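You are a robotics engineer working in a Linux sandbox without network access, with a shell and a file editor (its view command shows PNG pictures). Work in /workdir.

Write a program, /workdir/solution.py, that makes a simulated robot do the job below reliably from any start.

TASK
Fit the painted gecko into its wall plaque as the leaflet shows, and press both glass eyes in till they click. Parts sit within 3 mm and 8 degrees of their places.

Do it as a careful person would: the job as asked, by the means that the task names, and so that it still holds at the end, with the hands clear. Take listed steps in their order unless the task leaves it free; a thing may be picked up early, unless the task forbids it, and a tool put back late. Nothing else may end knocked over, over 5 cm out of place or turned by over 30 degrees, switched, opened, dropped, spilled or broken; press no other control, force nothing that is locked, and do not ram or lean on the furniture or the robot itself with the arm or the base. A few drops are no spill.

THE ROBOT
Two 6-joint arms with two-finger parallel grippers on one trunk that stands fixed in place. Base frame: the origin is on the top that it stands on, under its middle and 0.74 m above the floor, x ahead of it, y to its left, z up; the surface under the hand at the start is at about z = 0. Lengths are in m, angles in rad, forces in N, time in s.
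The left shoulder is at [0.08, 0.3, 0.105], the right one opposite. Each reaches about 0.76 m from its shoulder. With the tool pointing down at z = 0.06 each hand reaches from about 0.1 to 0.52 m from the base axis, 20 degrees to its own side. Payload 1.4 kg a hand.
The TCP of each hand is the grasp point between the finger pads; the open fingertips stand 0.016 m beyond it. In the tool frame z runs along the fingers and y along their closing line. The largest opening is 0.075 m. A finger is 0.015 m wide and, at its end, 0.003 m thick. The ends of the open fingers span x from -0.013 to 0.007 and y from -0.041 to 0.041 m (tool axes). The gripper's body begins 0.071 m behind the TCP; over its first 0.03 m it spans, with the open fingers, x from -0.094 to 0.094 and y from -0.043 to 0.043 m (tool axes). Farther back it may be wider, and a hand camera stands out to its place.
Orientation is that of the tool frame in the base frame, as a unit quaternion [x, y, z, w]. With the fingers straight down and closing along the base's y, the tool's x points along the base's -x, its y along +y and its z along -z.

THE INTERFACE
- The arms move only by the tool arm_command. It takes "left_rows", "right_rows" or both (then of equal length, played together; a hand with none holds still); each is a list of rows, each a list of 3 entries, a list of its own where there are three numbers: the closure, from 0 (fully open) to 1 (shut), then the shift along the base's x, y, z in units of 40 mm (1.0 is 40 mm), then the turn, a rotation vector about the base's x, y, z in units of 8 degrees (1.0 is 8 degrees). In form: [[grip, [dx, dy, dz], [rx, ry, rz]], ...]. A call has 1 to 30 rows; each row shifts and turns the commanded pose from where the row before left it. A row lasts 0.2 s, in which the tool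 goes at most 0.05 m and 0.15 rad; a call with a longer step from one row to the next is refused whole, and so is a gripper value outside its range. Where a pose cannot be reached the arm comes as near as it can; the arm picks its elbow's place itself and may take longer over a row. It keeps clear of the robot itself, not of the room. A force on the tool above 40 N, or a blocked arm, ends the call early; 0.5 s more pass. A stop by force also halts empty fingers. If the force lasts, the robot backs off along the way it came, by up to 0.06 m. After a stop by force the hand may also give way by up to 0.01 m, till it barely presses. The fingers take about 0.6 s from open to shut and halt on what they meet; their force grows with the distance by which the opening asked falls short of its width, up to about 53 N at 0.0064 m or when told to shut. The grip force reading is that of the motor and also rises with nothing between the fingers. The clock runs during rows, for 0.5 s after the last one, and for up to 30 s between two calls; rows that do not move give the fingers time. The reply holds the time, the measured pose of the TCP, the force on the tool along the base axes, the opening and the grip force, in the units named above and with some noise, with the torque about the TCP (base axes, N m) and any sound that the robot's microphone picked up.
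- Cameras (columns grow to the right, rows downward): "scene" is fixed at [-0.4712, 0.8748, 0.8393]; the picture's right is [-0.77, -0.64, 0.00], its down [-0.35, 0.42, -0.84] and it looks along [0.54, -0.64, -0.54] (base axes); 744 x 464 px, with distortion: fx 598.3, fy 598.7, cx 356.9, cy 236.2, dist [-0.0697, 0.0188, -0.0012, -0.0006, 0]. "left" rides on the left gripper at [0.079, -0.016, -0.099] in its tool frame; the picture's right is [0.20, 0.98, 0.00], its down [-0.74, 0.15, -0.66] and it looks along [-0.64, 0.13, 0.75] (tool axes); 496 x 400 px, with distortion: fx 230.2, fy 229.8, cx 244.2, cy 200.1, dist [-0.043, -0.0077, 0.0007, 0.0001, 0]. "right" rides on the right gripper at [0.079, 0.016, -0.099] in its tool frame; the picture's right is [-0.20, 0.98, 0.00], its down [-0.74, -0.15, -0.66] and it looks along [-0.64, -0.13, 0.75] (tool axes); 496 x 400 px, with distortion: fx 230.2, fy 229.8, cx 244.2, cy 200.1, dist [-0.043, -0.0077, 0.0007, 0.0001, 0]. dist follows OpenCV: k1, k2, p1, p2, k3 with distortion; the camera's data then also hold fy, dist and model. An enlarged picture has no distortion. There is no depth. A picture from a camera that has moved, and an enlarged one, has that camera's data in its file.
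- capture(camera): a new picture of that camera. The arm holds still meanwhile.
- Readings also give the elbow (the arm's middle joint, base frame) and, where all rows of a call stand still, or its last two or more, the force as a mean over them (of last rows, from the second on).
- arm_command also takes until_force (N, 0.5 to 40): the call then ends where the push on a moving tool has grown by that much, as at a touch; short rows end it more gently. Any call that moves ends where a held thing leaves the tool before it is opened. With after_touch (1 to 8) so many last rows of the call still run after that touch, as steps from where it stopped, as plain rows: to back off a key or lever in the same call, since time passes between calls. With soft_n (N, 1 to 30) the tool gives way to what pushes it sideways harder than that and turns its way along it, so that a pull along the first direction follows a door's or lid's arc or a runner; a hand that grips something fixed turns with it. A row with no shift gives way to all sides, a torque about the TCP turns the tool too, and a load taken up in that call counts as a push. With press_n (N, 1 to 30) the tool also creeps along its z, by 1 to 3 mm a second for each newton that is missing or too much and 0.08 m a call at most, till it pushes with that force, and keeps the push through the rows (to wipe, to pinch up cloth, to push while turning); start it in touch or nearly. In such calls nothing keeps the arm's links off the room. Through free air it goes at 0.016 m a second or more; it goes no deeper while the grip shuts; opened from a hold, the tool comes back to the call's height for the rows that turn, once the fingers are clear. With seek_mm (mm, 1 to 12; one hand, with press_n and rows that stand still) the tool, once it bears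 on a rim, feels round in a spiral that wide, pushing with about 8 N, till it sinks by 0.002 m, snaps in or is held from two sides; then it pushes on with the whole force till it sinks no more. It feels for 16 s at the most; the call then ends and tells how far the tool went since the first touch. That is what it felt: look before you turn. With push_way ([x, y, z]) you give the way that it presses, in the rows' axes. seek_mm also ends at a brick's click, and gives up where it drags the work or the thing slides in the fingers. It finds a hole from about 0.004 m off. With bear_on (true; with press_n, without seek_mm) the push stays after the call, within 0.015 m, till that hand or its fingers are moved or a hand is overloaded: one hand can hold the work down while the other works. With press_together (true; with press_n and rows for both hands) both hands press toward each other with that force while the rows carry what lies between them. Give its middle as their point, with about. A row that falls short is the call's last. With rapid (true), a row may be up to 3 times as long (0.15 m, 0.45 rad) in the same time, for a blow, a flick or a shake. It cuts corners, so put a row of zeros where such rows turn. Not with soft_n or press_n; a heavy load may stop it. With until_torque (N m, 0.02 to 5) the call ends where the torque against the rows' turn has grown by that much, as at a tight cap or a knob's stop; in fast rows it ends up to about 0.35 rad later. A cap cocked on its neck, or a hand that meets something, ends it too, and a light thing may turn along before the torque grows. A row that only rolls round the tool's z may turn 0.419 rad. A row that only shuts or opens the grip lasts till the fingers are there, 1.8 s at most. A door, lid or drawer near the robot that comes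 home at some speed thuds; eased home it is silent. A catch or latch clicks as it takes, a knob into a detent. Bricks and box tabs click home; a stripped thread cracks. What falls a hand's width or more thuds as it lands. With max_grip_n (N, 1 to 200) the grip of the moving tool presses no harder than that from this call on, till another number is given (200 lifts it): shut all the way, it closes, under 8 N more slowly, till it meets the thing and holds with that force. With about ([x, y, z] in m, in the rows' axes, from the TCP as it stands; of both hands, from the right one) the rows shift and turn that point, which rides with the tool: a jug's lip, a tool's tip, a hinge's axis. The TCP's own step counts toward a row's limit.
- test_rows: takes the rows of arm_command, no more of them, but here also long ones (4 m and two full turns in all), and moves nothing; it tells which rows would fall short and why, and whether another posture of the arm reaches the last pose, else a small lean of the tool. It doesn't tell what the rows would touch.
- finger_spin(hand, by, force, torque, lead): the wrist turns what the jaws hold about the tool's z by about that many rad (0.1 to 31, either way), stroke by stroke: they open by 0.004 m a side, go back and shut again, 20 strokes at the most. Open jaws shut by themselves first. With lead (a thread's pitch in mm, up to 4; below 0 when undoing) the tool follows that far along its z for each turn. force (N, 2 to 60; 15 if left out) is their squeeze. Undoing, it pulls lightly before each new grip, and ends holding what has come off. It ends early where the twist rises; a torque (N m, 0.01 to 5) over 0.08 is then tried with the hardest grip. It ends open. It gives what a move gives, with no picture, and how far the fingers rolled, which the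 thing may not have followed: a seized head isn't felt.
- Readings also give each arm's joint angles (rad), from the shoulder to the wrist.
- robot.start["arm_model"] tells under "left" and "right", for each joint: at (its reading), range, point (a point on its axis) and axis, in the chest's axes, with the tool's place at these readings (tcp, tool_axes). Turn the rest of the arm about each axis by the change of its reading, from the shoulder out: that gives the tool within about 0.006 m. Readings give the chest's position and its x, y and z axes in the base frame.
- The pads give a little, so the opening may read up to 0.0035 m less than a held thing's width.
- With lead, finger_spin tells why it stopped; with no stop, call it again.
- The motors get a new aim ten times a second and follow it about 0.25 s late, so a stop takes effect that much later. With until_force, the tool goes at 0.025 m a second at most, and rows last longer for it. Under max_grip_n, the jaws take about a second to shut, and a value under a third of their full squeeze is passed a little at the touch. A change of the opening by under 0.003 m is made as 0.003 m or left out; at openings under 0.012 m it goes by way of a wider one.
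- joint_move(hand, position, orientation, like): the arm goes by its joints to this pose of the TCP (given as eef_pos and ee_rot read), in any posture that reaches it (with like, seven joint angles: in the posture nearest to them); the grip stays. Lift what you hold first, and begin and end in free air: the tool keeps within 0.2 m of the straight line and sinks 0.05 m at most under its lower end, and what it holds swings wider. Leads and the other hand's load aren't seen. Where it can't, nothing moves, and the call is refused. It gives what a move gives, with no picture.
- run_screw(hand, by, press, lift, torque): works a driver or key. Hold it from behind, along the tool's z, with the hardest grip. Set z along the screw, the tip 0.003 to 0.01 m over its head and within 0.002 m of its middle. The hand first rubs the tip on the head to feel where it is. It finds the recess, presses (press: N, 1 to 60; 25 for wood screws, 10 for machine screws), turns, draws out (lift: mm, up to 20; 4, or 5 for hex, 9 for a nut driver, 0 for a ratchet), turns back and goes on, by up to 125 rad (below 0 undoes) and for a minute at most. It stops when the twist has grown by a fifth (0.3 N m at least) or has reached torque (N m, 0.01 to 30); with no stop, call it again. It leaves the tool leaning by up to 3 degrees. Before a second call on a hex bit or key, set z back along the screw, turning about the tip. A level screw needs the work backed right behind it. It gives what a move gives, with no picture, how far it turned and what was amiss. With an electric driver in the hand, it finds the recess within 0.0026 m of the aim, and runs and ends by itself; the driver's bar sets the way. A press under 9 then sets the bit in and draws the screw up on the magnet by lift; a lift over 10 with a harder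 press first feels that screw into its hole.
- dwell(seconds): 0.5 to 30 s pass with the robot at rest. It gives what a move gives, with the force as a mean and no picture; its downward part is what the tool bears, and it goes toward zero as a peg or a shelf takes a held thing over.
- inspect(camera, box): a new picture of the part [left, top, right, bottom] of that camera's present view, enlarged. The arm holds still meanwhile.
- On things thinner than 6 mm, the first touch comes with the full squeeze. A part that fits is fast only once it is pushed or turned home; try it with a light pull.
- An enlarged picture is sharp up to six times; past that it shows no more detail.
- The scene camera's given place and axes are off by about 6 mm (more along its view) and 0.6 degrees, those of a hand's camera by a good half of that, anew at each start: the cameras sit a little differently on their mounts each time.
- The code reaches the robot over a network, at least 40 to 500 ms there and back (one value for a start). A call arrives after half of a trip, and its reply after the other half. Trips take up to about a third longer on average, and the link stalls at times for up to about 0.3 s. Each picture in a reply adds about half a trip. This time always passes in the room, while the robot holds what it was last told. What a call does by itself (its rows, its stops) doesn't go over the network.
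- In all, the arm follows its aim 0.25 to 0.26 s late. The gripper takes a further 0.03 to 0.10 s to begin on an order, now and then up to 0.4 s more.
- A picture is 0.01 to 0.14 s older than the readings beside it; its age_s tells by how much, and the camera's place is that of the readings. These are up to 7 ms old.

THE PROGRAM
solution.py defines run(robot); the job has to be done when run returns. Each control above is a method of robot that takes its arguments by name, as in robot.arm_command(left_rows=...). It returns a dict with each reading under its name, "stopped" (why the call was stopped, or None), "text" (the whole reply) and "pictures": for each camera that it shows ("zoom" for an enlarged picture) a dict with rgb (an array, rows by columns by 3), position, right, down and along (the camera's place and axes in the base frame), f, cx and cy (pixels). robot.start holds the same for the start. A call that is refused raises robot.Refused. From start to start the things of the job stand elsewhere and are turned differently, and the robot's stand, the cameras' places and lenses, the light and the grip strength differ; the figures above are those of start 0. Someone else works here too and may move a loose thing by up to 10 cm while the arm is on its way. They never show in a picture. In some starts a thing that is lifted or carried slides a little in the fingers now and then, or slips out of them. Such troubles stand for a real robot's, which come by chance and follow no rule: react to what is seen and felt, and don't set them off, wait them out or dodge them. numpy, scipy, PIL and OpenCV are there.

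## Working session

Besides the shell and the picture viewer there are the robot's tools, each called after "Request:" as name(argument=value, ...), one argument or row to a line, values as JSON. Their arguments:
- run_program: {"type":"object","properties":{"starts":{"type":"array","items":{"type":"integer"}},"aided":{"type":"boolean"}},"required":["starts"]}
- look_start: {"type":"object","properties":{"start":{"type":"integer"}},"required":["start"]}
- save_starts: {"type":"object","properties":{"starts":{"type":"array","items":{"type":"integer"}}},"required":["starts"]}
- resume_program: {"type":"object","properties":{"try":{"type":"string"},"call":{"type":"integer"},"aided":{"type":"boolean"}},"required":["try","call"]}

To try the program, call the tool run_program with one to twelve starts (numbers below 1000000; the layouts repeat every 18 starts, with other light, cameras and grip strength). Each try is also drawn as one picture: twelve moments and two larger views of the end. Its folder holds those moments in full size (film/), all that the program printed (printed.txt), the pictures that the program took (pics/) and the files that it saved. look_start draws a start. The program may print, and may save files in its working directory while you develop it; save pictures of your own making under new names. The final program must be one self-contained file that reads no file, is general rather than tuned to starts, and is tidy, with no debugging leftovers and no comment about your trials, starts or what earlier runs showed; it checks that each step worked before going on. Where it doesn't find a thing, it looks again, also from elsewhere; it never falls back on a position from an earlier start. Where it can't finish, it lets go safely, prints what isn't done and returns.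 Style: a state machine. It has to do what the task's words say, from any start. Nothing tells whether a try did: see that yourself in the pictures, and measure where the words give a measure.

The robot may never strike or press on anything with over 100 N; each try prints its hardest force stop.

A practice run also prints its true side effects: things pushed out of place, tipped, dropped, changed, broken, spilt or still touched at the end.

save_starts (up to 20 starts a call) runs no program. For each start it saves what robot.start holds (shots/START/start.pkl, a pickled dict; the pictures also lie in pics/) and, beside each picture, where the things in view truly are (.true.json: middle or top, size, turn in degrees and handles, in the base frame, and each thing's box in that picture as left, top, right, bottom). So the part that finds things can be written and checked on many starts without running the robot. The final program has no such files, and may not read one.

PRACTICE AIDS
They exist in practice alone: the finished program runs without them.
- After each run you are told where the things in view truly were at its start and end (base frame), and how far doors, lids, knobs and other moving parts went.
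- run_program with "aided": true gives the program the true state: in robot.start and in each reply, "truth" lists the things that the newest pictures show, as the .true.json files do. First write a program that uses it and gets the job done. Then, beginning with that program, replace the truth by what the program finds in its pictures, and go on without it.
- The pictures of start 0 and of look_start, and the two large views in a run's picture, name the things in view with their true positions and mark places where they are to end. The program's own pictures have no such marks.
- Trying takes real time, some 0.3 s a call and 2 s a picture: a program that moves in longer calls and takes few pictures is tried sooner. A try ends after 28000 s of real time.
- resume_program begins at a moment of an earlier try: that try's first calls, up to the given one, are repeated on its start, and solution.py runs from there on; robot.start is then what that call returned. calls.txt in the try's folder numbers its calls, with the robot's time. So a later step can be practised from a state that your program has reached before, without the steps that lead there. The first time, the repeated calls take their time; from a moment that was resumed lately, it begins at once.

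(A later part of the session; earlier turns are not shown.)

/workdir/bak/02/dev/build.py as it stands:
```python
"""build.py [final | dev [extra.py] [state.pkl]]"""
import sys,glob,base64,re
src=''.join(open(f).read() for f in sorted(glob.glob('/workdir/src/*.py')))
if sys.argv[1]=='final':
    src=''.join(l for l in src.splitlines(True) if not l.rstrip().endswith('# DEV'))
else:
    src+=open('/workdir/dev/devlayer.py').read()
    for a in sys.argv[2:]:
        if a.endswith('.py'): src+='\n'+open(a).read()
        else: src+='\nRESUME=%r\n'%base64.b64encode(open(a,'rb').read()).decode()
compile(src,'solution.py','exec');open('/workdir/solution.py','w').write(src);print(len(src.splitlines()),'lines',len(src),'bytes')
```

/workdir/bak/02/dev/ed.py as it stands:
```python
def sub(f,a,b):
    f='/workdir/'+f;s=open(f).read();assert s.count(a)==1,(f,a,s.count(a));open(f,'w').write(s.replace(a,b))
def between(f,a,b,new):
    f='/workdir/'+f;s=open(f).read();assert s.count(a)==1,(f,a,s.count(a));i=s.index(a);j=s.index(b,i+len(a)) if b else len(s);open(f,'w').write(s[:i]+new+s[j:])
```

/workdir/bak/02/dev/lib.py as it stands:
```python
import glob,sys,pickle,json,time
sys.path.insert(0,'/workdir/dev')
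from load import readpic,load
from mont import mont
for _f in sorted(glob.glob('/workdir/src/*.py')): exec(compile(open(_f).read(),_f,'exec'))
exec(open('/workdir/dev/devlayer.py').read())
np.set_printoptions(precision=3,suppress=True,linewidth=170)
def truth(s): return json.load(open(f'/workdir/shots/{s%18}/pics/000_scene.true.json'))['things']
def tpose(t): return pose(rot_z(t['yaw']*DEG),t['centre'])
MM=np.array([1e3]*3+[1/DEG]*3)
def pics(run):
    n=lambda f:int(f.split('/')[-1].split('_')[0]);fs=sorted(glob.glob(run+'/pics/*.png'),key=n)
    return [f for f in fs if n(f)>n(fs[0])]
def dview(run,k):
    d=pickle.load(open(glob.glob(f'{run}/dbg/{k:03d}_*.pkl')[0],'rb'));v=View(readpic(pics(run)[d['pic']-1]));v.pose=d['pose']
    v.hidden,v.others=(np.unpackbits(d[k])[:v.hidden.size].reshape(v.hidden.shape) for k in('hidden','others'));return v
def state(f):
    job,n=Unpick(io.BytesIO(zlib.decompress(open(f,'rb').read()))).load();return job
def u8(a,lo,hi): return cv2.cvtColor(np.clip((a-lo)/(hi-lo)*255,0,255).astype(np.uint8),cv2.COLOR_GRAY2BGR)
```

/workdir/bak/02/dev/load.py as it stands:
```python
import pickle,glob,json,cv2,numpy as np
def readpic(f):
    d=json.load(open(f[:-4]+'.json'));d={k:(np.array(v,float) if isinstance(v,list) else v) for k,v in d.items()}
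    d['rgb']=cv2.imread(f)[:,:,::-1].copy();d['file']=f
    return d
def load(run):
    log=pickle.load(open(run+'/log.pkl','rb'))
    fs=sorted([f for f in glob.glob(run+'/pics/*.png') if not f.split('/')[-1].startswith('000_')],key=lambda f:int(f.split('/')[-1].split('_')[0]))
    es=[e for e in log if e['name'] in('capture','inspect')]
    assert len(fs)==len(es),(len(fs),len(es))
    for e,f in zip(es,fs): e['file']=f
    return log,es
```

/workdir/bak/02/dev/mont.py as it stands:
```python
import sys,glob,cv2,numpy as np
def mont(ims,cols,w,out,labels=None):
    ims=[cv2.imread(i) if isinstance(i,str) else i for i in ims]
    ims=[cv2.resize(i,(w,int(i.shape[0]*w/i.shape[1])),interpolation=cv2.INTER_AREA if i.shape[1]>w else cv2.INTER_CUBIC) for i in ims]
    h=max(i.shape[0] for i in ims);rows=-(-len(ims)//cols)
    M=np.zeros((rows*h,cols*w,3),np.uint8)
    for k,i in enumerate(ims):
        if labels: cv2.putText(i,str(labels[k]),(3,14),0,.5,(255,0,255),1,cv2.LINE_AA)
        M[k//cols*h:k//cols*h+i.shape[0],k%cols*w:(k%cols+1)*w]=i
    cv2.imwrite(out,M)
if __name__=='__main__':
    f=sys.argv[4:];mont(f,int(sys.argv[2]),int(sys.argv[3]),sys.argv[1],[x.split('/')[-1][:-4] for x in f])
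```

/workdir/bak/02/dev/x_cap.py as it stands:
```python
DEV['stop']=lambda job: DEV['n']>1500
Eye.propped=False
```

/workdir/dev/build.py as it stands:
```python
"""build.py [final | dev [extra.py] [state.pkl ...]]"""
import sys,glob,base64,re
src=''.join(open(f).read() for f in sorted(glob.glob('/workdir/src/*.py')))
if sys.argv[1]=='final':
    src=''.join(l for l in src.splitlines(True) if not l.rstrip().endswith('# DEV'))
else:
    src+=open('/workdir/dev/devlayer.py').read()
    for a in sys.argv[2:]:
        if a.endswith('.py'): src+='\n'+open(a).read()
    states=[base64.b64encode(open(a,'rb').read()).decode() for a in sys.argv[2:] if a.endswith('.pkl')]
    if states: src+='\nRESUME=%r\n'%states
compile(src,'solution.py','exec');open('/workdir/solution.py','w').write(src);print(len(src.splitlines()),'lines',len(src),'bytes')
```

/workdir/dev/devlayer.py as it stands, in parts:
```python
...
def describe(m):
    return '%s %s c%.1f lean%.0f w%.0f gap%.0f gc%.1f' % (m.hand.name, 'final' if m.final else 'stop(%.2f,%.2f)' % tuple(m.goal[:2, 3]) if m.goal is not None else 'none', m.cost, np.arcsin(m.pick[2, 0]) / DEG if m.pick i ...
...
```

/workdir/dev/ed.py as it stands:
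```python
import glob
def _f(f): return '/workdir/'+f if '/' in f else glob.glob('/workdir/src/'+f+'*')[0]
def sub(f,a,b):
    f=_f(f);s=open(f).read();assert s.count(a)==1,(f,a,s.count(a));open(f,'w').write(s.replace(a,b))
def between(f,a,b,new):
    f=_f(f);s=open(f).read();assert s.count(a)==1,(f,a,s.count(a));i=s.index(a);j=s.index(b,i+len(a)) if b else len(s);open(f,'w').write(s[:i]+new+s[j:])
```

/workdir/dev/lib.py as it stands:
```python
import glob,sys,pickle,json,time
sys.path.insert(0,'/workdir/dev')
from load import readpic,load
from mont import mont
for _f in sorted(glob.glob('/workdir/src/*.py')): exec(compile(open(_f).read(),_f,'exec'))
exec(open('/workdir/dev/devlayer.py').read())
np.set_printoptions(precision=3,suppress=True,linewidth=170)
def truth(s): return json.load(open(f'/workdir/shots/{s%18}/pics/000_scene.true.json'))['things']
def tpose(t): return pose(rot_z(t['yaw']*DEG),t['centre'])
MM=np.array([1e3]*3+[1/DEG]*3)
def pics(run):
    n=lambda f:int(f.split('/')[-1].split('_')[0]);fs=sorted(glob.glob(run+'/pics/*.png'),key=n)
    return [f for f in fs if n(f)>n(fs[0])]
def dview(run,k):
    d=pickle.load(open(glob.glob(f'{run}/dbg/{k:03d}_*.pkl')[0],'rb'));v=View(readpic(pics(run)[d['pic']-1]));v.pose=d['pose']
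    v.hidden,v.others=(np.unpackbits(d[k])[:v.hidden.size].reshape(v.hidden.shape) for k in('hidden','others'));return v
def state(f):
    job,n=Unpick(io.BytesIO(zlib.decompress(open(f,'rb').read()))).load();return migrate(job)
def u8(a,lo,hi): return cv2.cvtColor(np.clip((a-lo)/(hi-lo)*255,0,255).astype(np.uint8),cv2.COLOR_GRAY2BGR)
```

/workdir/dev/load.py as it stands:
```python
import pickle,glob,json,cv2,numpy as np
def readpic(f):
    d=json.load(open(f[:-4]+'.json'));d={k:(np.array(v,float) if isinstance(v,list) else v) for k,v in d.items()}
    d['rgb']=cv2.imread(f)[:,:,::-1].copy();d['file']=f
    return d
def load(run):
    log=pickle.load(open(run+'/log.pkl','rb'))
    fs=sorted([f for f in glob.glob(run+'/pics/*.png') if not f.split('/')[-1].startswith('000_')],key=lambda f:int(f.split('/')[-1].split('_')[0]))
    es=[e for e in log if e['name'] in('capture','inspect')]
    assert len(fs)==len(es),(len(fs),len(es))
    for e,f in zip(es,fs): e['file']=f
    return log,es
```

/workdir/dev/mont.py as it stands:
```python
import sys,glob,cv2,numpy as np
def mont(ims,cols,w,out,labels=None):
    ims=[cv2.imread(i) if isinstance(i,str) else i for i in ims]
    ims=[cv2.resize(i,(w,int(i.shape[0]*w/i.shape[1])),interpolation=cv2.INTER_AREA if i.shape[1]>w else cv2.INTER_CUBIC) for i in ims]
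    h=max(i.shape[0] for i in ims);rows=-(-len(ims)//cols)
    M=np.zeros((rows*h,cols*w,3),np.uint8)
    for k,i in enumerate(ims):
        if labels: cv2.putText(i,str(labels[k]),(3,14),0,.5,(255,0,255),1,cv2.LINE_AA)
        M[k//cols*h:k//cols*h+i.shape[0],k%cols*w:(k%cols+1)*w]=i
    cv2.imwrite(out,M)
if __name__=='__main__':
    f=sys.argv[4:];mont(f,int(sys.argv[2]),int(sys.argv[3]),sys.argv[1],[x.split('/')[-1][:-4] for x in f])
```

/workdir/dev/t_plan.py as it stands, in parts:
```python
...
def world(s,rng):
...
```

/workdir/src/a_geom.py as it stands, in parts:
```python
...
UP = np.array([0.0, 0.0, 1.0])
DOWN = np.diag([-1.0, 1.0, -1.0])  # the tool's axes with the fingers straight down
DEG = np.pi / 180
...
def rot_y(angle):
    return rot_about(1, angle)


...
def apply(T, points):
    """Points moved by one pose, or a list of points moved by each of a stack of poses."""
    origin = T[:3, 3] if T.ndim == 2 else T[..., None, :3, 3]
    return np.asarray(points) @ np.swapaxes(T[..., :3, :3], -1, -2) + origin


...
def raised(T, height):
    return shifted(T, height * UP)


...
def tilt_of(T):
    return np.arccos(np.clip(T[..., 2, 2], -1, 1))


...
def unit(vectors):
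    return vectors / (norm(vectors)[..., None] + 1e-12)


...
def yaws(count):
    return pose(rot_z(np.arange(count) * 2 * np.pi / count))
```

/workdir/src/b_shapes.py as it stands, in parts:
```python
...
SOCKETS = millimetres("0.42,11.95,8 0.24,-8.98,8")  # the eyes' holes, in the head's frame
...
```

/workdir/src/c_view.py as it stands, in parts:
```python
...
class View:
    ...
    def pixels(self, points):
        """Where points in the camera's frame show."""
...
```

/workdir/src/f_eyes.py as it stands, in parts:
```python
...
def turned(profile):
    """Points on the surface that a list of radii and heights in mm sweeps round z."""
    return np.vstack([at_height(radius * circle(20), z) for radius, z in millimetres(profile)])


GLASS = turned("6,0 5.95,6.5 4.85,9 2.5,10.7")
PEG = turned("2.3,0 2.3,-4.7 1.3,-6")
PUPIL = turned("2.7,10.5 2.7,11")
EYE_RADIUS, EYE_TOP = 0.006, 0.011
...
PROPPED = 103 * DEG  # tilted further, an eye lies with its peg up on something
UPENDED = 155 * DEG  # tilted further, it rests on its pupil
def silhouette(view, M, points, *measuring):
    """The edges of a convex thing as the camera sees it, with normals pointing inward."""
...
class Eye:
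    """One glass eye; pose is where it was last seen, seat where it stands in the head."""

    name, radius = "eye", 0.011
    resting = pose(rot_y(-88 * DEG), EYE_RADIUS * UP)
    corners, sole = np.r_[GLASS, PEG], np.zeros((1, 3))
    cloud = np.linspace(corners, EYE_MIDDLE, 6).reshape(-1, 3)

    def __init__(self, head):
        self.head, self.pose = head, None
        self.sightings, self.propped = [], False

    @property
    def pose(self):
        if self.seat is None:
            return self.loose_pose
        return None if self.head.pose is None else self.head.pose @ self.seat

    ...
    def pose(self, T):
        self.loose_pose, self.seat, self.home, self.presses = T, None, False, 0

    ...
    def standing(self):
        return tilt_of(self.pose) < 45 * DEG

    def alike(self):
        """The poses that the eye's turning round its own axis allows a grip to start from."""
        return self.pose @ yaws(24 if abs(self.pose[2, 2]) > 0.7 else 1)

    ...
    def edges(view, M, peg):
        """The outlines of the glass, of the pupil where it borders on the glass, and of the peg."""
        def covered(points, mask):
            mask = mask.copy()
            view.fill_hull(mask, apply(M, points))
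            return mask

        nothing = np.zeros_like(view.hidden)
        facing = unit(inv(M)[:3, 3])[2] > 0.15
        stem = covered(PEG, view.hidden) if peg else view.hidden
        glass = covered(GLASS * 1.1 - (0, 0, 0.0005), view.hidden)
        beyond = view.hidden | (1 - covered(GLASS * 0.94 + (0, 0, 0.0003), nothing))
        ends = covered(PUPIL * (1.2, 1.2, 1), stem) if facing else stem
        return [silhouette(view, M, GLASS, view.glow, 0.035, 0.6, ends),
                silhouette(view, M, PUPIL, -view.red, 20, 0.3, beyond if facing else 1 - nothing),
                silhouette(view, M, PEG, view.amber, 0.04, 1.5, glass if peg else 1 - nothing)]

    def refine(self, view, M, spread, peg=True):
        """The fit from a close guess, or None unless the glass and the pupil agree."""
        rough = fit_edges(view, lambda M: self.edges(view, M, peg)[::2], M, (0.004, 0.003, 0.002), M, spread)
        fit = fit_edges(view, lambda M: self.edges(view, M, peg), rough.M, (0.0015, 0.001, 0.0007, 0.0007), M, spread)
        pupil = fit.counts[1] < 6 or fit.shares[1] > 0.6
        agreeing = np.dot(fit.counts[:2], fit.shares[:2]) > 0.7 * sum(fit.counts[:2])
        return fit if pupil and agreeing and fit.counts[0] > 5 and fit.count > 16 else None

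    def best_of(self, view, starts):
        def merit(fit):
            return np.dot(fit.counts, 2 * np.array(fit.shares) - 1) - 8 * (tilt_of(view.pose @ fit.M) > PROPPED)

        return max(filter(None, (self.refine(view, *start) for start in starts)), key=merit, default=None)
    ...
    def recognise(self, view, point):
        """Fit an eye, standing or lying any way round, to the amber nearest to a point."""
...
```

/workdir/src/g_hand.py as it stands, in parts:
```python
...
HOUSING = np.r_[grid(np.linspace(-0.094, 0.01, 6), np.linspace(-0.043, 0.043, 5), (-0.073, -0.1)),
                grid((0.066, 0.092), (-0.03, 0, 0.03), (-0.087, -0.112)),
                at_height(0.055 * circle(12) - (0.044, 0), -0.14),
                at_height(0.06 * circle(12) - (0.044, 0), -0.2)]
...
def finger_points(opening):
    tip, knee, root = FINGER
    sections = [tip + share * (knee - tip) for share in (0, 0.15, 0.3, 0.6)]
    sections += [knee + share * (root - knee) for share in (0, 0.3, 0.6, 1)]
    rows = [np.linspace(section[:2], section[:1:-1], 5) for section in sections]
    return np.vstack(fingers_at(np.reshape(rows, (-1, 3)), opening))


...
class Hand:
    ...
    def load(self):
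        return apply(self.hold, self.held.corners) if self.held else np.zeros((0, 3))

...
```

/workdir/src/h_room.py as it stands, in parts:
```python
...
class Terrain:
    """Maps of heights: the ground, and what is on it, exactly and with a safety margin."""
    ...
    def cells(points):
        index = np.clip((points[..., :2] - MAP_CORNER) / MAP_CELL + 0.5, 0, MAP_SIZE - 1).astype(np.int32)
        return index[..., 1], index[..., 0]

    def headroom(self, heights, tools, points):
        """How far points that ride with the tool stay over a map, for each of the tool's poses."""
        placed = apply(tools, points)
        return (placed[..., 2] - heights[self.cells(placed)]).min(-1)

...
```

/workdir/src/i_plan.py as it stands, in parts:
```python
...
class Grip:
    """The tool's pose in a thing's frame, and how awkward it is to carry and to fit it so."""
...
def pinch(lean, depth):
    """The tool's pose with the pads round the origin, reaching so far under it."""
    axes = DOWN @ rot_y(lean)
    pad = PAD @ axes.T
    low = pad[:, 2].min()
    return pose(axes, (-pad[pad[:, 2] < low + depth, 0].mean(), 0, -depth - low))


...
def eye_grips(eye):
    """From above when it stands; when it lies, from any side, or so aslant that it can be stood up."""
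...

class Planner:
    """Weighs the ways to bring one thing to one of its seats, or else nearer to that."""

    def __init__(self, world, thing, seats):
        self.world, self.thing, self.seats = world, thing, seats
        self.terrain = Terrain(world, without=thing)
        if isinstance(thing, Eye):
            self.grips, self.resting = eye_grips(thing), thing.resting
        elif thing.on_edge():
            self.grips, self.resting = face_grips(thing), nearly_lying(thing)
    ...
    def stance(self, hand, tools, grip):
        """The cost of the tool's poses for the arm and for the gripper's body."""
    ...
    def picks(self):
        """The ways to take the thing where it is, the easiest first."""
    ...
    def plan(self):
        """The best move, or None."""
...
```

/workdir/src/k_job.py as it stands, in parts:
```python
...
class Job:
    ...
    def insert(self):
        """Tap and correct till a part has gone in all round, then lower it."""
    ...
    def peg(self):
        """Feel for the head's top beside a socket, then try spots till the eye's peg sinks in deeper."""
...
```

View /workdir/v/a.png

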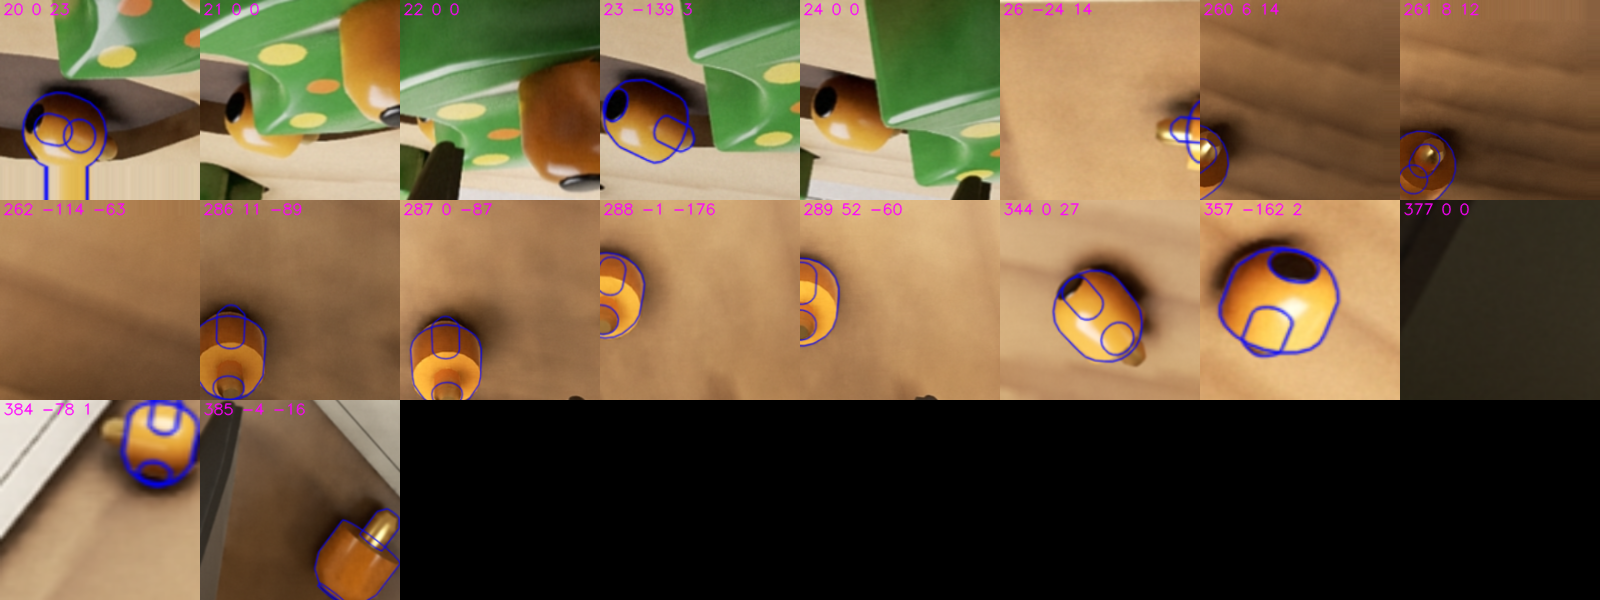

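```bash
cd /workdir; cat dev/devlayer.py; ls runs/024_start13/dbg | tail -8; grep -n -i "eye" runs/024_start13/log.txt | tail -30 | cut -c1-170
```

```text
# ---- dev layer
import pickle, time, io, os, base64, traceback, zlib
np.set_printoptions(precision=4, suppress=True, linewidth=200)
MM = np.array([1e3] * 3 + [1 / DEG] * 3)
RESUME = None
DEV = dict(n=0, pics=0, log=[], out=None, job=None, t=0, truth=None, stop=None, k=0)
LONG={'body':'gecko body','head':'gecko head','thick tail':'thick tail piece','curled tail':'curled tail piece'}
def _s(a):
    if isinstance(a, (list, tuple)) and len(a) and isinstance(a[0], (float, np.floating)): a = np.array(a)
    if isinstance(a, np.ndarray) and a.dtype.kind == 'f':
        return '[' + ' '.join(('%.4f' if abs(a).max() < .7 and len(a.ravel()) == 3 else '%.2f') % v for v in a.ravel()) + ']'
    if isinstance(a, (list, tuple)): return '[' + ' '.join(_s(v) for v in a) + ']'
    return '%.4f' % a if isinstance(a, (float, np.floating)) else str(a)
def note(*a, loud=False):
    line = '%d t%.0f ' % (DEV['n'], DEV['t']) + ' '.join(_s(v) for v in a)
    if loud: print(line)
    if DEV['out']: DEV['out'].write(line + '\n'); DEV['out'].flush()
def describe(m):
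    return '%s %s c%.1f lean%.0f w%.0f gap%.0f gc%.1f' % (m.hand.name, 'final' if m.final else 'stop(%.2f,%.2f)' % tuple(m.goal[:2, 3]) if m.goal is not None else 'none', m.cost, np.arcsin(m.pick[2, 0]) / DEG if m.pick is not None else 0, m.grip.width * 1e3, m.gap * 1e3, m.grip.cost)
def show(view, thing, fit, text=''):
    if not DEV['out']: return
    if not hasattr(view, 'im'):
        view.im = view.rgb[:, :, ::-1].astype(np.uint8).copy(); view.lines = 0; DEV['k'] += 1; view.file = 'dbg/%03d_c%d' % (DEV['k'], DEV['n'])
        pickle.dump(dict(pose=view.pose, pic=view.number, hidden=np.packbits(view.hidden), others=np.packbits(view.others)), open(view.file + '.pkl', 'wb'))
        cv2.drawContours(view.im, cv2.findContours(view.hidden, cv2.RETR_LIST, cv2.CHAIN_APPROX_SIMPLE)[0], -1, (0, 0, 255), 1)
    name = getattr(thing, 'name', 'plaque' if thing else '')
    M = fit.M if fit else None if thing is None or thing.pose is None else inv(view.pose) @ thing.pose
    line = lambda p, c: cv2.polylines(view.im, [np.rint(p * 8).astype(np.int32)], True, c if fit else (0, 255, 255), 1, cv2.LINE_AA, 3)
    if M is not None:
        if isinstance(thing, Eye):
            for P in (GLASS, PEG, PUPIL): line(cv2.convexHull(view.pixels(apply(M, P)).astype(np.float32)), (255, 0, 0))
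        elif isinstance(thing, Part): line(view.pixels(apply(M, at_height(thing.outline, HALF))), (255, 0, 255))
        else: line(view.pixels(apply(M, at_height(RECESS, HALF))), (255, 255, 0))
    label = '%s %s %s' % (name, _s(np.array(fit.shares, float)[:2]) if fit else 'NONE', text); view.lines += 1
    cv2.putText(view.im, label, (3, 16 + 16 * view.lines), 0, .5, (255, 0, 0), 1, cv2.LINE_AA)
    cv2.imwrite(view.file + '.jpg', view.im)
    W = view.pose @ M if M is not None else None
    note('  saw' if fit else '  MISS', view.file[4:7], label, *([W[:3, 3], 'yaw %.1f tilt %.1f' % (yaw_of(W) / DEG, tilt_of(W) / DEG), fit.counts[:3]] if fit else []))
_init = View.__init__
def _view_init(self, picture):
    _init(self, picture); self.number = DEV['pics']
View.__init__ = _view_init
class Recorder:
    def __init__(s, robot): s.robot, s.start, s.Refused = robot, robot.start, robot.Refused
    def __getattr__(s, name):
        def call(**kw):
            r = getattr(s.robot, name)(**kw); DEV['n'] += 1; DEV['t'] = r.get('time_s', DEV['t'])
            if name in ('capture', 'inspect'): DEV['pics'] += 1
            if 'truth' in r: DEV['truth'] = r['truth']
            DEV['log'].append(dict(n=DEV['n'], name=name, kw=kw, reply={k: v for k, v in r.items() if k != 'pictures'}))
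            heard = [l for l in r['text'].split('\n') if 'heard' in l.lower()]
            if heard: note('HEARD', heard, loud=True)
            return r
        return call
class Pick(pickle.Pickler):
    def persistent_id(s, o):
        if isinstance(o, type) and globals().get(o.__name__) is o and o.__module__ == Job.__module__: return o.__name__
        if isinstance(o, Recorder): return 'robot'
        if isinstance(o, np.ndarray) and o.size > 60000: return 'none'
class Unpick(pickle.Unpickler):
    def persistent_load(s, k): return DEV.get('robot') if k == 'robot' else None if k == 'none' else globals()[k]
def checkpoint(job):
    note('==', job.state.name, getattr(job.thing, 'name', ''))
    if not DEV['out']: return
    b = io.BytesIO(); Pick(b).dump((job, DEV['n'])); open('state/%04d_%s.pkl' % (DEV['n'], job.state.name), 'wb').write(zlib.compress(b.getvalue()))
    if DEV['stop'] and DEV['stop'](job): raise StopIteration
def dev_run(robot):
    os.makedirs('dbg', exist_ok=True); os.makedirs('state', exist_ok=True); DEV['out'] = open('log.txt', 'w'); t0 = time.time()
    rec = DEV['robot'] = Recorder(robot)
    try:
        if RESUME:
            states = [Unpick(io.BytesIO(zlib.decompress(base64.b64decode(r)))).load() for r in RESUME]
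            job, DEV['n'] = min(states, key=lambda s: sum(norm(np.subtract(s[0].world.hands[0].link.readings[k], robot.start[k])) for k in ('left_eef_pos', 'right_eef_pos')))
        else: job = Job(rec)
        DEV["job"] = migrate(job)
        globals().get('experiment', Job.run)(job)
    except StopIteration: pass
    except Exception:
        note(traceback.format_exc(), loud=True)
    pickle.dump(DEV['log'], open('log.pkl', 'wb'))
    w = DEV['job'].world
    note('end: calls', DEV['n'], 'pics', DEV['pics'], 'real %.0f' % (time.time() - t0), 'attempts', [DEV['job'].attempts[t] for t in w.things()], loud=True)
    note('errors', *[h.errors[k:k+6] * (MM if k else 1 / DEG) for h in w.hands for k in (0, 6, 12)], 'leaflet', None if w.leaflet is None else w.leaflet[:3, 3], 'boards', [b[:3, 3] for b in w.boards])
def report(w):
    T = DEV['robot'].start.get('truth')
    note('furniture', None if w.leaflet is None else w.leaflet[:3, 3], [np.r_[b[:2, 3] * 1e3, yaw_of(b) / DEG] for b in w.boards], 'plaque', w.plaque.pose[:3, 3], yaw_of(w.plaque.pose) / DEG)
    for t in w.things(): note('  known', t.name, None if t.pose is None else t.pose[:3, 3], None if t.pose is None else round(tilt_of(t.pose) / DEG))
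def _eye_state(self, d):
    if 'pose' in d: d['loose_pose'] = d.pop('pose')
    self.__dict__.update(d)
Eye.__setstate__ = _eye_state
def migrate(job):
    for e in job.world.eyes: e.head = job.world.head; e.__dict__.setdefault('presses', 0)
    job.world.__dict__.setdefault('bearing', None)
    return job
180_c623.jpg
180_c623.pkl
181_c625.jpg
181_c625.pkl
182_c630.jpg
182_c630.pkl
183_c632.jpg
183_c632.pkl
807:606 t730 == CHOOSE eye
808:606 t730 == APPROACH eye
809:606 t730 plan eye left final c0.6 lean12 w12 gap7 gc0.1
811:609 t732   saw 176 eye [1.00 1.00] z 0.0182 miss -0.9 [0.4763 0.3116 0.0188] yaw -1.0 tilt 0.5 [69 27 0]
812:609 t732 plan eye left final c0.4 lean12 w12 gap7 gc0.1
813:609 t732 == GRASP eye
814:611 t734   saw 177 eye [1.00 1.00] z 0.0181 miss -0.5 [0.4761 0.3111 0.0184] yaw -1.4 tilt 0.7 [68 28 0]
817:613 t738 == CHOOSE eye
818:613 t738 == APPROACH eye
819:613 t738 plan eye left final c0.5 lean0 w12 gap7 gc0.0
821:616 t740   saw 178 eye [1.00 1.00] z 0.0179 miss 0.6 [0.4765 0.3127 0.0186] yaw -1.6 tilt 0.6 [62 27 0]
822:616 t740 plan eye left final c0.4 lean0 w12 gap7 gc0.0
823:616 t740 == GRASP eye
824:618 t743   saw 179 eye [1.00 1.00] z 0.0180 miss -0.4 [0.4764 0.3113 0.0182] yaw 0.5 tilt 0.8 [62 27 0]
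827:620 t747 == CHOOSE eye
828:620 t747 == APPROACH eye
829:620 t747 plan eye left final c0.6 lean0 w12 gap7 gc0.0
831:623 t748   saw 180 eye [1.00 1.00] z 0.0178 miss 1.8 [0.4760 0.3143 0.0194] yaw 0.5 tilt 1.1 [64 26 0]
832:623 t748 plan eye left final c0.5 lean0 w12 gap7 gc0.0
833:623 t748 == GRASP eye
834:625 t751   saw 181 eye [1.00 1.00] z 0.0181 miss -0.6 [0.4765 0.3119 0.0186] yaw 2.8 tilt 0.8 [65 27 0]
837:627 t755 == CHOOSE eye
838:627 t755 == APPROACH eye
839:627 t755 plan eye left final c0.6 lean12 w12 gap7 gc0.1
841:630 t761   saw 182 eye [1.00 1.00] z 0.0182 miss -0.4 [0.4751 0.3119 0.0183] yaw 1.1 tilt 0.7 [69 27 0]
842:630 t761 plan eye left final c0.4 lean12 w12 gap7 gc0.1
843:630 t761 == GRASP eye
844:632 t764   saw 183 eye [1.00 1.00] z 0.0184 miss -0.9 [0.4753 0.3129 0.0183] yaw -1.9 tilt 0.4 [68 28 0]
847:634 t768 == CHOOSE eye
848:634 t768 == GIVE_UP eye
```

```bash
cd /workdir; cat > /tmp/a.py <<'E'
import sys;sys.path.insert(0,'dev')
from lib import *
S=pickle.load(open('dev/eyes.pkl','rb'))
ims=[];L=[]
for i,o in enumerate(S):
    if o['t'] and o['t']['tilt']>140:
        v=dview(o['run'],o['k']);c=np.array(o['t']['centre']);e=Eye(None)
        f=e.recognise(v,c)
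        print(i,o['run'],o['k'],o['t']['tilt'],c,'view elev %.0f'%(np.arcsin(unit(v.pose[:3,3]-c)[2])/DEG),f and (round(tilt_of(v.pose@f.M)/DEG),f.counts,np.round(f.shares,2)))
        im=v.rgb[...,::-1].astype(np.uint8).copy()
        if f:
            for P in (GLASS,PEG,PUPIL): cv2.polylines(im,[np.rint(cv2.convexHull(v.pixels(apply(f.M,P)).astype(np.float32))*8).astype(np.int32)],True,(255,0,0),1,cv2.LINE_AA,3)
        ims.append(im);L.append(str(i))
mont(ims[:12],4,400,'v/a.png',L[:12])
E
python3 /tmp/a.py
```

```text
286 runs/024_start13 152 180 [0.258 0.074 0.009] view elev 53 (91, [np.int64(62), np.int64(0), np.int64(7)], array([0.97, 0.  , 0.71]))
287 runs/024_start13 153 180 [0.258 0.074 0.009] view elev 52 (93, [np.int64(62), np.int64(0), np.int64(4)], array([0.98, 0.  , 1.  ]))
288 runs/024_start13 154 180 [0.258 0.074 0.009] view elev 59 (4, [np.int64(62), np.int64(26), np.int64(0)], array([1.  , 0.85, 0.  ]))
289 runs/024_start13 155 180 [0.258 0.074 0.009] view elev 60 (120, [np.int64(69), np.int64(0), np.int64(0)], array([1., 0., 0.]))
```

View /workdir/v/a.png

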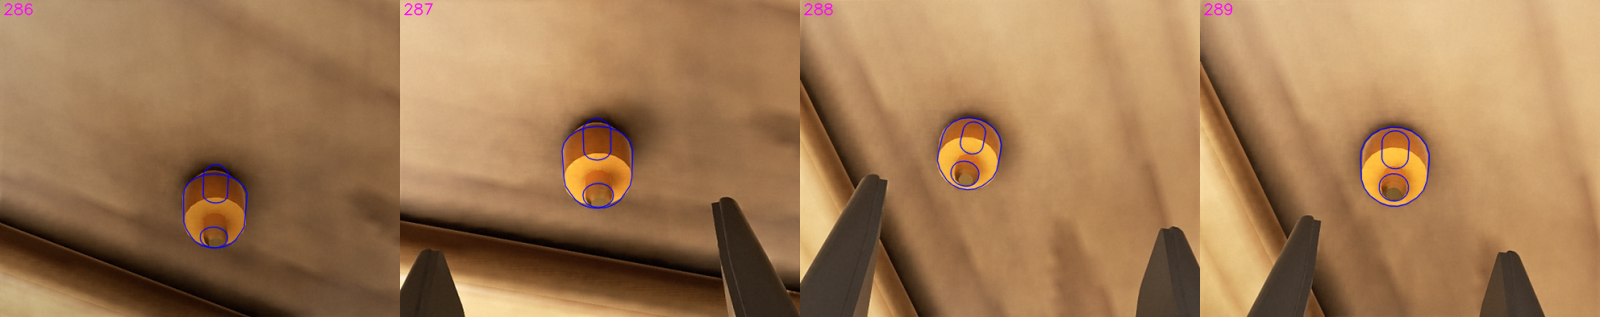

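```bash
cd /workdir; cat > /tmp/e.py <<'E'
import sys;sys.path.insert(0,'dev')
from ed import *
between('f_eyes','''        return [silhouette(view, M, GLASS, view.glow''','''    def refine(''','''        if tilt_of(view.pose @ M) > UPENDED:
            end = silhouette(view, M, UNDERSIDE, view.red, 15, 0.3, beyond)
        else:
            end = silhouette(view, M, PUPIL, -view.red, 20, 0.3, beyond if facing else 1 - nothing)
        return [silhouette(view, M, GLASS, view.glow, 0.035, 0.6, ends), end,
                silhouette(view, M, PEG, view.amber, 0.04, 1.5, glass if peg else 1 - nothing)]

''')
sub('f_eyes','''        """The outlines of the glass, of the pupil where it borders on the glass, and of the peg."""''','''        """The outlines of the glass, of the pupil or the lit underside where it borders on it, and of the peg."""''')
sub('f_eyes','''PEG = turned(''','''UNDERSIDE = turned("6,0")
PEG = turned(''')
sub('f_eyes','''            return np.dot(fit.counts, 2 * np.array(fit.shares) - 1) - 8 * (tilt_of(view.pose @ fit.M) > PROPPED)
''','''            unlikely = PROPPED < tilt_of(view.pose @ fit.M) < UPENDED
            return np.dot(fit.counts, 2 * np.array(fit.shares) - 1) - 8 * unlikely
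''')
E
python3 /tmp/e.py; python3 /tmp/a.py;  python3 dev/t_eyes.py
cat > /tmp/b.py <<'E'
import sys;sys.path.insert(0,'dev')
from t_plan import *
rng=np.random.default_rng(1)
w=world(13,rng)
for p in w.parts: p.pose=w.plaque.pose@p.place
e=[e for e in w.eyes if not e.standing()][0]
for xy in ((.258,.2),(.4,.3),(.2,-.2),(.5,.4),(.17,0)):
    e.pose=pose(DOWN,(*xy,0));t=Terrain(w,without=e);e.pose[2,3]=t.exact[t.cells(e.pose[:3,3])]+.011
    seats=np.concatenate([w.parts[1].pose@pose(position=SOCKETS[i])@yaws(24) for i in (0,1)])
    m=Planner(w,e,seats).plan();print(xy,e.pose[2,3],m and (describe(m),m.pick[:3,2],(m.goal@m.grip.tool)[:3,2]))
E
python3 /tmp/b.py
```

```text
286 runs/024_start13 152 180 [0.258 0.074 0.009] view elev 53 (179, [np.int64(63), np.int64(20), np.int64(0)], array([1., 1., 0.]))
287 runs/024_start13 153 180 [0.258 0.074 0.009] view elev 52 (180, [np.int64(63), np.int64(21), np.int64(0)], array([1., 1., 0.]))
288 runs/024_start13 154 180 [0.258 0.074 0.009] view elev 59 (178, [np.int64(70), np.int64(20), np.int64(0)], array([1., 1., 0.]))
289 runs/024_start13 155 180 [0.258 0.074 0.009] view elev 60 (178, [np.int64(69), np.int64(20), np.int64(0)], array([1., 1., 0.]))
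lie 131 found 127 yaw [0.47  1.573 3.026] >12: 7 tilt>12: 7 dist [-0.06  -0.011  0.117]
std 40 found 40 yaw [0. 0. 0.] >12: 0 tilt>12: 0 dist [-0.025  0.008  0.073]
neg 61 found 0
16 64s
(0.258, 0.2) 0.010999999940395355 None
(0.4, 0.3) 0.020999999716877937 None
(0.2, -0.2) 0.010999999940395355 None
(0.5, 0.4) 0.010999999940395355 None
(0.17, 0) 0.010999999940395355 None
```

```bash
cd /workdir; cat >> /tmp/b.py <<'E'
P=Planner(w,e,seats);e.pose=pose(DOWN,(.4,.3,.021));print(len(P.picks()))
for g in P.grips:
    t=e.pose@g.tool
    if t[2,2]<-.6: print(t[:3,2],t[:3,0],t[2,3],P.terrain.headroom(P.terrain.exact,t,HOUSING),P.terrain.headroom(P.terrain.exact,t,finger_points(.014)),P.stance(w.hands[0],e.alike()@g.tool,g).min())
E
python3 /tmp/b.py
```

```text
(0.258, 0.2) 0.010999999940395355 None
(0.4, 0.3) 0.020999999716877937 None
(0.2, -0.2) 0.010999999940395355 None
(0.5, 0.4) 0.010999999940395355 None
(0.17, 0) 0.010999999940395355 None
0
[ 0.691  0.372 -0.62 ] [ 0.722 -0.335  0.605] 0.022435167751518565 -0.02067981533208303 -0.005628887095011369 inf
[ 0.695  0.    -0.719] [ 0.719 -0.     0.695] 0.02319064062601797 0.0004045594511111524 -0.0020403334405060345 inf
[ 0.691 -0.372 -0.62 ] [0.722 0.335 0.605] 0.022435167751518565 -0.02067981533208303 -0.005628887095011369 inf
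```

```bash
cd /workdir; cat > /tmp/e.py <<'E'
import sys;sys.path.insert(0,'dev')
from ed import *
sub('i_plan','''class Planner:
''','''def toppling_grips():
    """For an eye that rests on its pupil: from above, leaning so that it can be tipped over."""
    return [Grip(pose(DOWN) @ raised(pinch(lean * DEG, 0.008), -0.0015), 2 * EYE_RADIUS, 0, np.inf)
            for lean in (0, 12, 24)]


class Planner:
''')
sub('i_plan','''        if isinstance(thing, Eye):
            self.grips, self.resting = eye_grips(thing), thing.resting
''','''        if isinstance(thing, Eye) and tilt_of(thing.pose) > UPENDED:
            self.grips, self.resting = toppling_grips(), thing.toppling
        elif isinstance(thing, Eye):
            self.grips, self.resting = eye_grips(thing), thing.resting
''')
sub('f_eyes','''    resting = pose(rot_y(-88 * DEG), EYE_RADIUS * UP)
''','''    resting = pose(rot_y(-88 * DEG), EYE_RADIUS * UP)
    toppling = pose(rot_y(125 * DEG), 0.009 * UP)  # from here it falls on its side
''')
E
python3 /tmp/e.py; sed -i '/^P=Planner/,$d' /tmp/b.py; python3 /tmp/b.py; python3 dev/t_plan.py 17 0 1 2 4 13 8 16
```

```text
(0.258, 0.2) 0.010999999940395355 ('left stop(0.26,0.06) c11.7 lean24 w12 gap7 gc0.0', array([ 0.288,  0.288, -0.914]), array([ 0.089, -0.507, -0.857]))
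(0.4, 0.3) 0.020999999716877937 ('left stop(0.26,0.06) c11.9 lean24 w12 gap7 gc0.0', array([ 0.105, -0.393, -0.914]), array([ 0.089, -0.507, -0.857]))
(0.2, -0.2) 0.010999999940395355 ('right stop(0.26,0.04) c11.9 lean24 w12 gap7 gc0.0', array([ 0.203, -0.352, -0.914]), array([ 0.258,  0.446, -0.857]))
(0.5, 0.4) 0.010999999940395355 ('left stop(0.26,0.06) c21.0 lean24 w12 gap2 gc0.0', array([ 0.203, -0.352, -0.914]), array([ 0.089, -0.507, -0.857]))
(0.17, 0) 0.010999999940395355 ('right stop(0.26,0.04) c11.7 lean24 w12 gap7 gc0.0', array([-0.352,  0.203, -0.914]), array([ 0.258,  0.446, -0.857]))
17 4.8s body: . > . | head: . > . | tt: . | cc: . | lf: . | rf: . > . | lh: . | rh: . | eye: .
0 4.1s body: . > . | head: . | tt: . | cc: . | lf: . | rf: . | lh: . | rh: . | eye: . > . | eye: .
1 2.9s body: . | head: . | tt: . | cc: . | lf: . | rf: . | lh: . | rh: . | eye: . | eye: .
2 4.6s body: . | head: . | tt: . | cc: . > . | lf: . | rf: . | lh: . | rh: . | eye: . | eye: .
4 4.9s body: . | head: . > . | tt: . > . | cc: . | lf: . | rf: . | lh: . | rh: . | eye: ls(0.32,0.22) c4.7 g1.7 cl99 > . | eye: .
13 3.0s body: . | head: . | tt: . | cc: . | lf: . | rf: . | lh: . | rh: . | eye: . | eye: .
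8 4.6s body: . | head: . | tt: . | cc: . | lf: . | rf: . > . | lh: . | rh: . | eye: ls(0.26,0.28) c11.9 g0.0 cl99 > . | eye: .
16 4.6s body: . | head: . | tt: . | cc: . | lf: . | rf: . > . | lh: . | rh: . | eye: . > . | eye: .
```

```bash
cd /workdir; python3 dev/build.py dev dev/x_cap.py; cat dev/x_cap.py
```

```text
2654 lines 133308 bytes
DEV['stop']=lambda job: DEV['n']>1500
```

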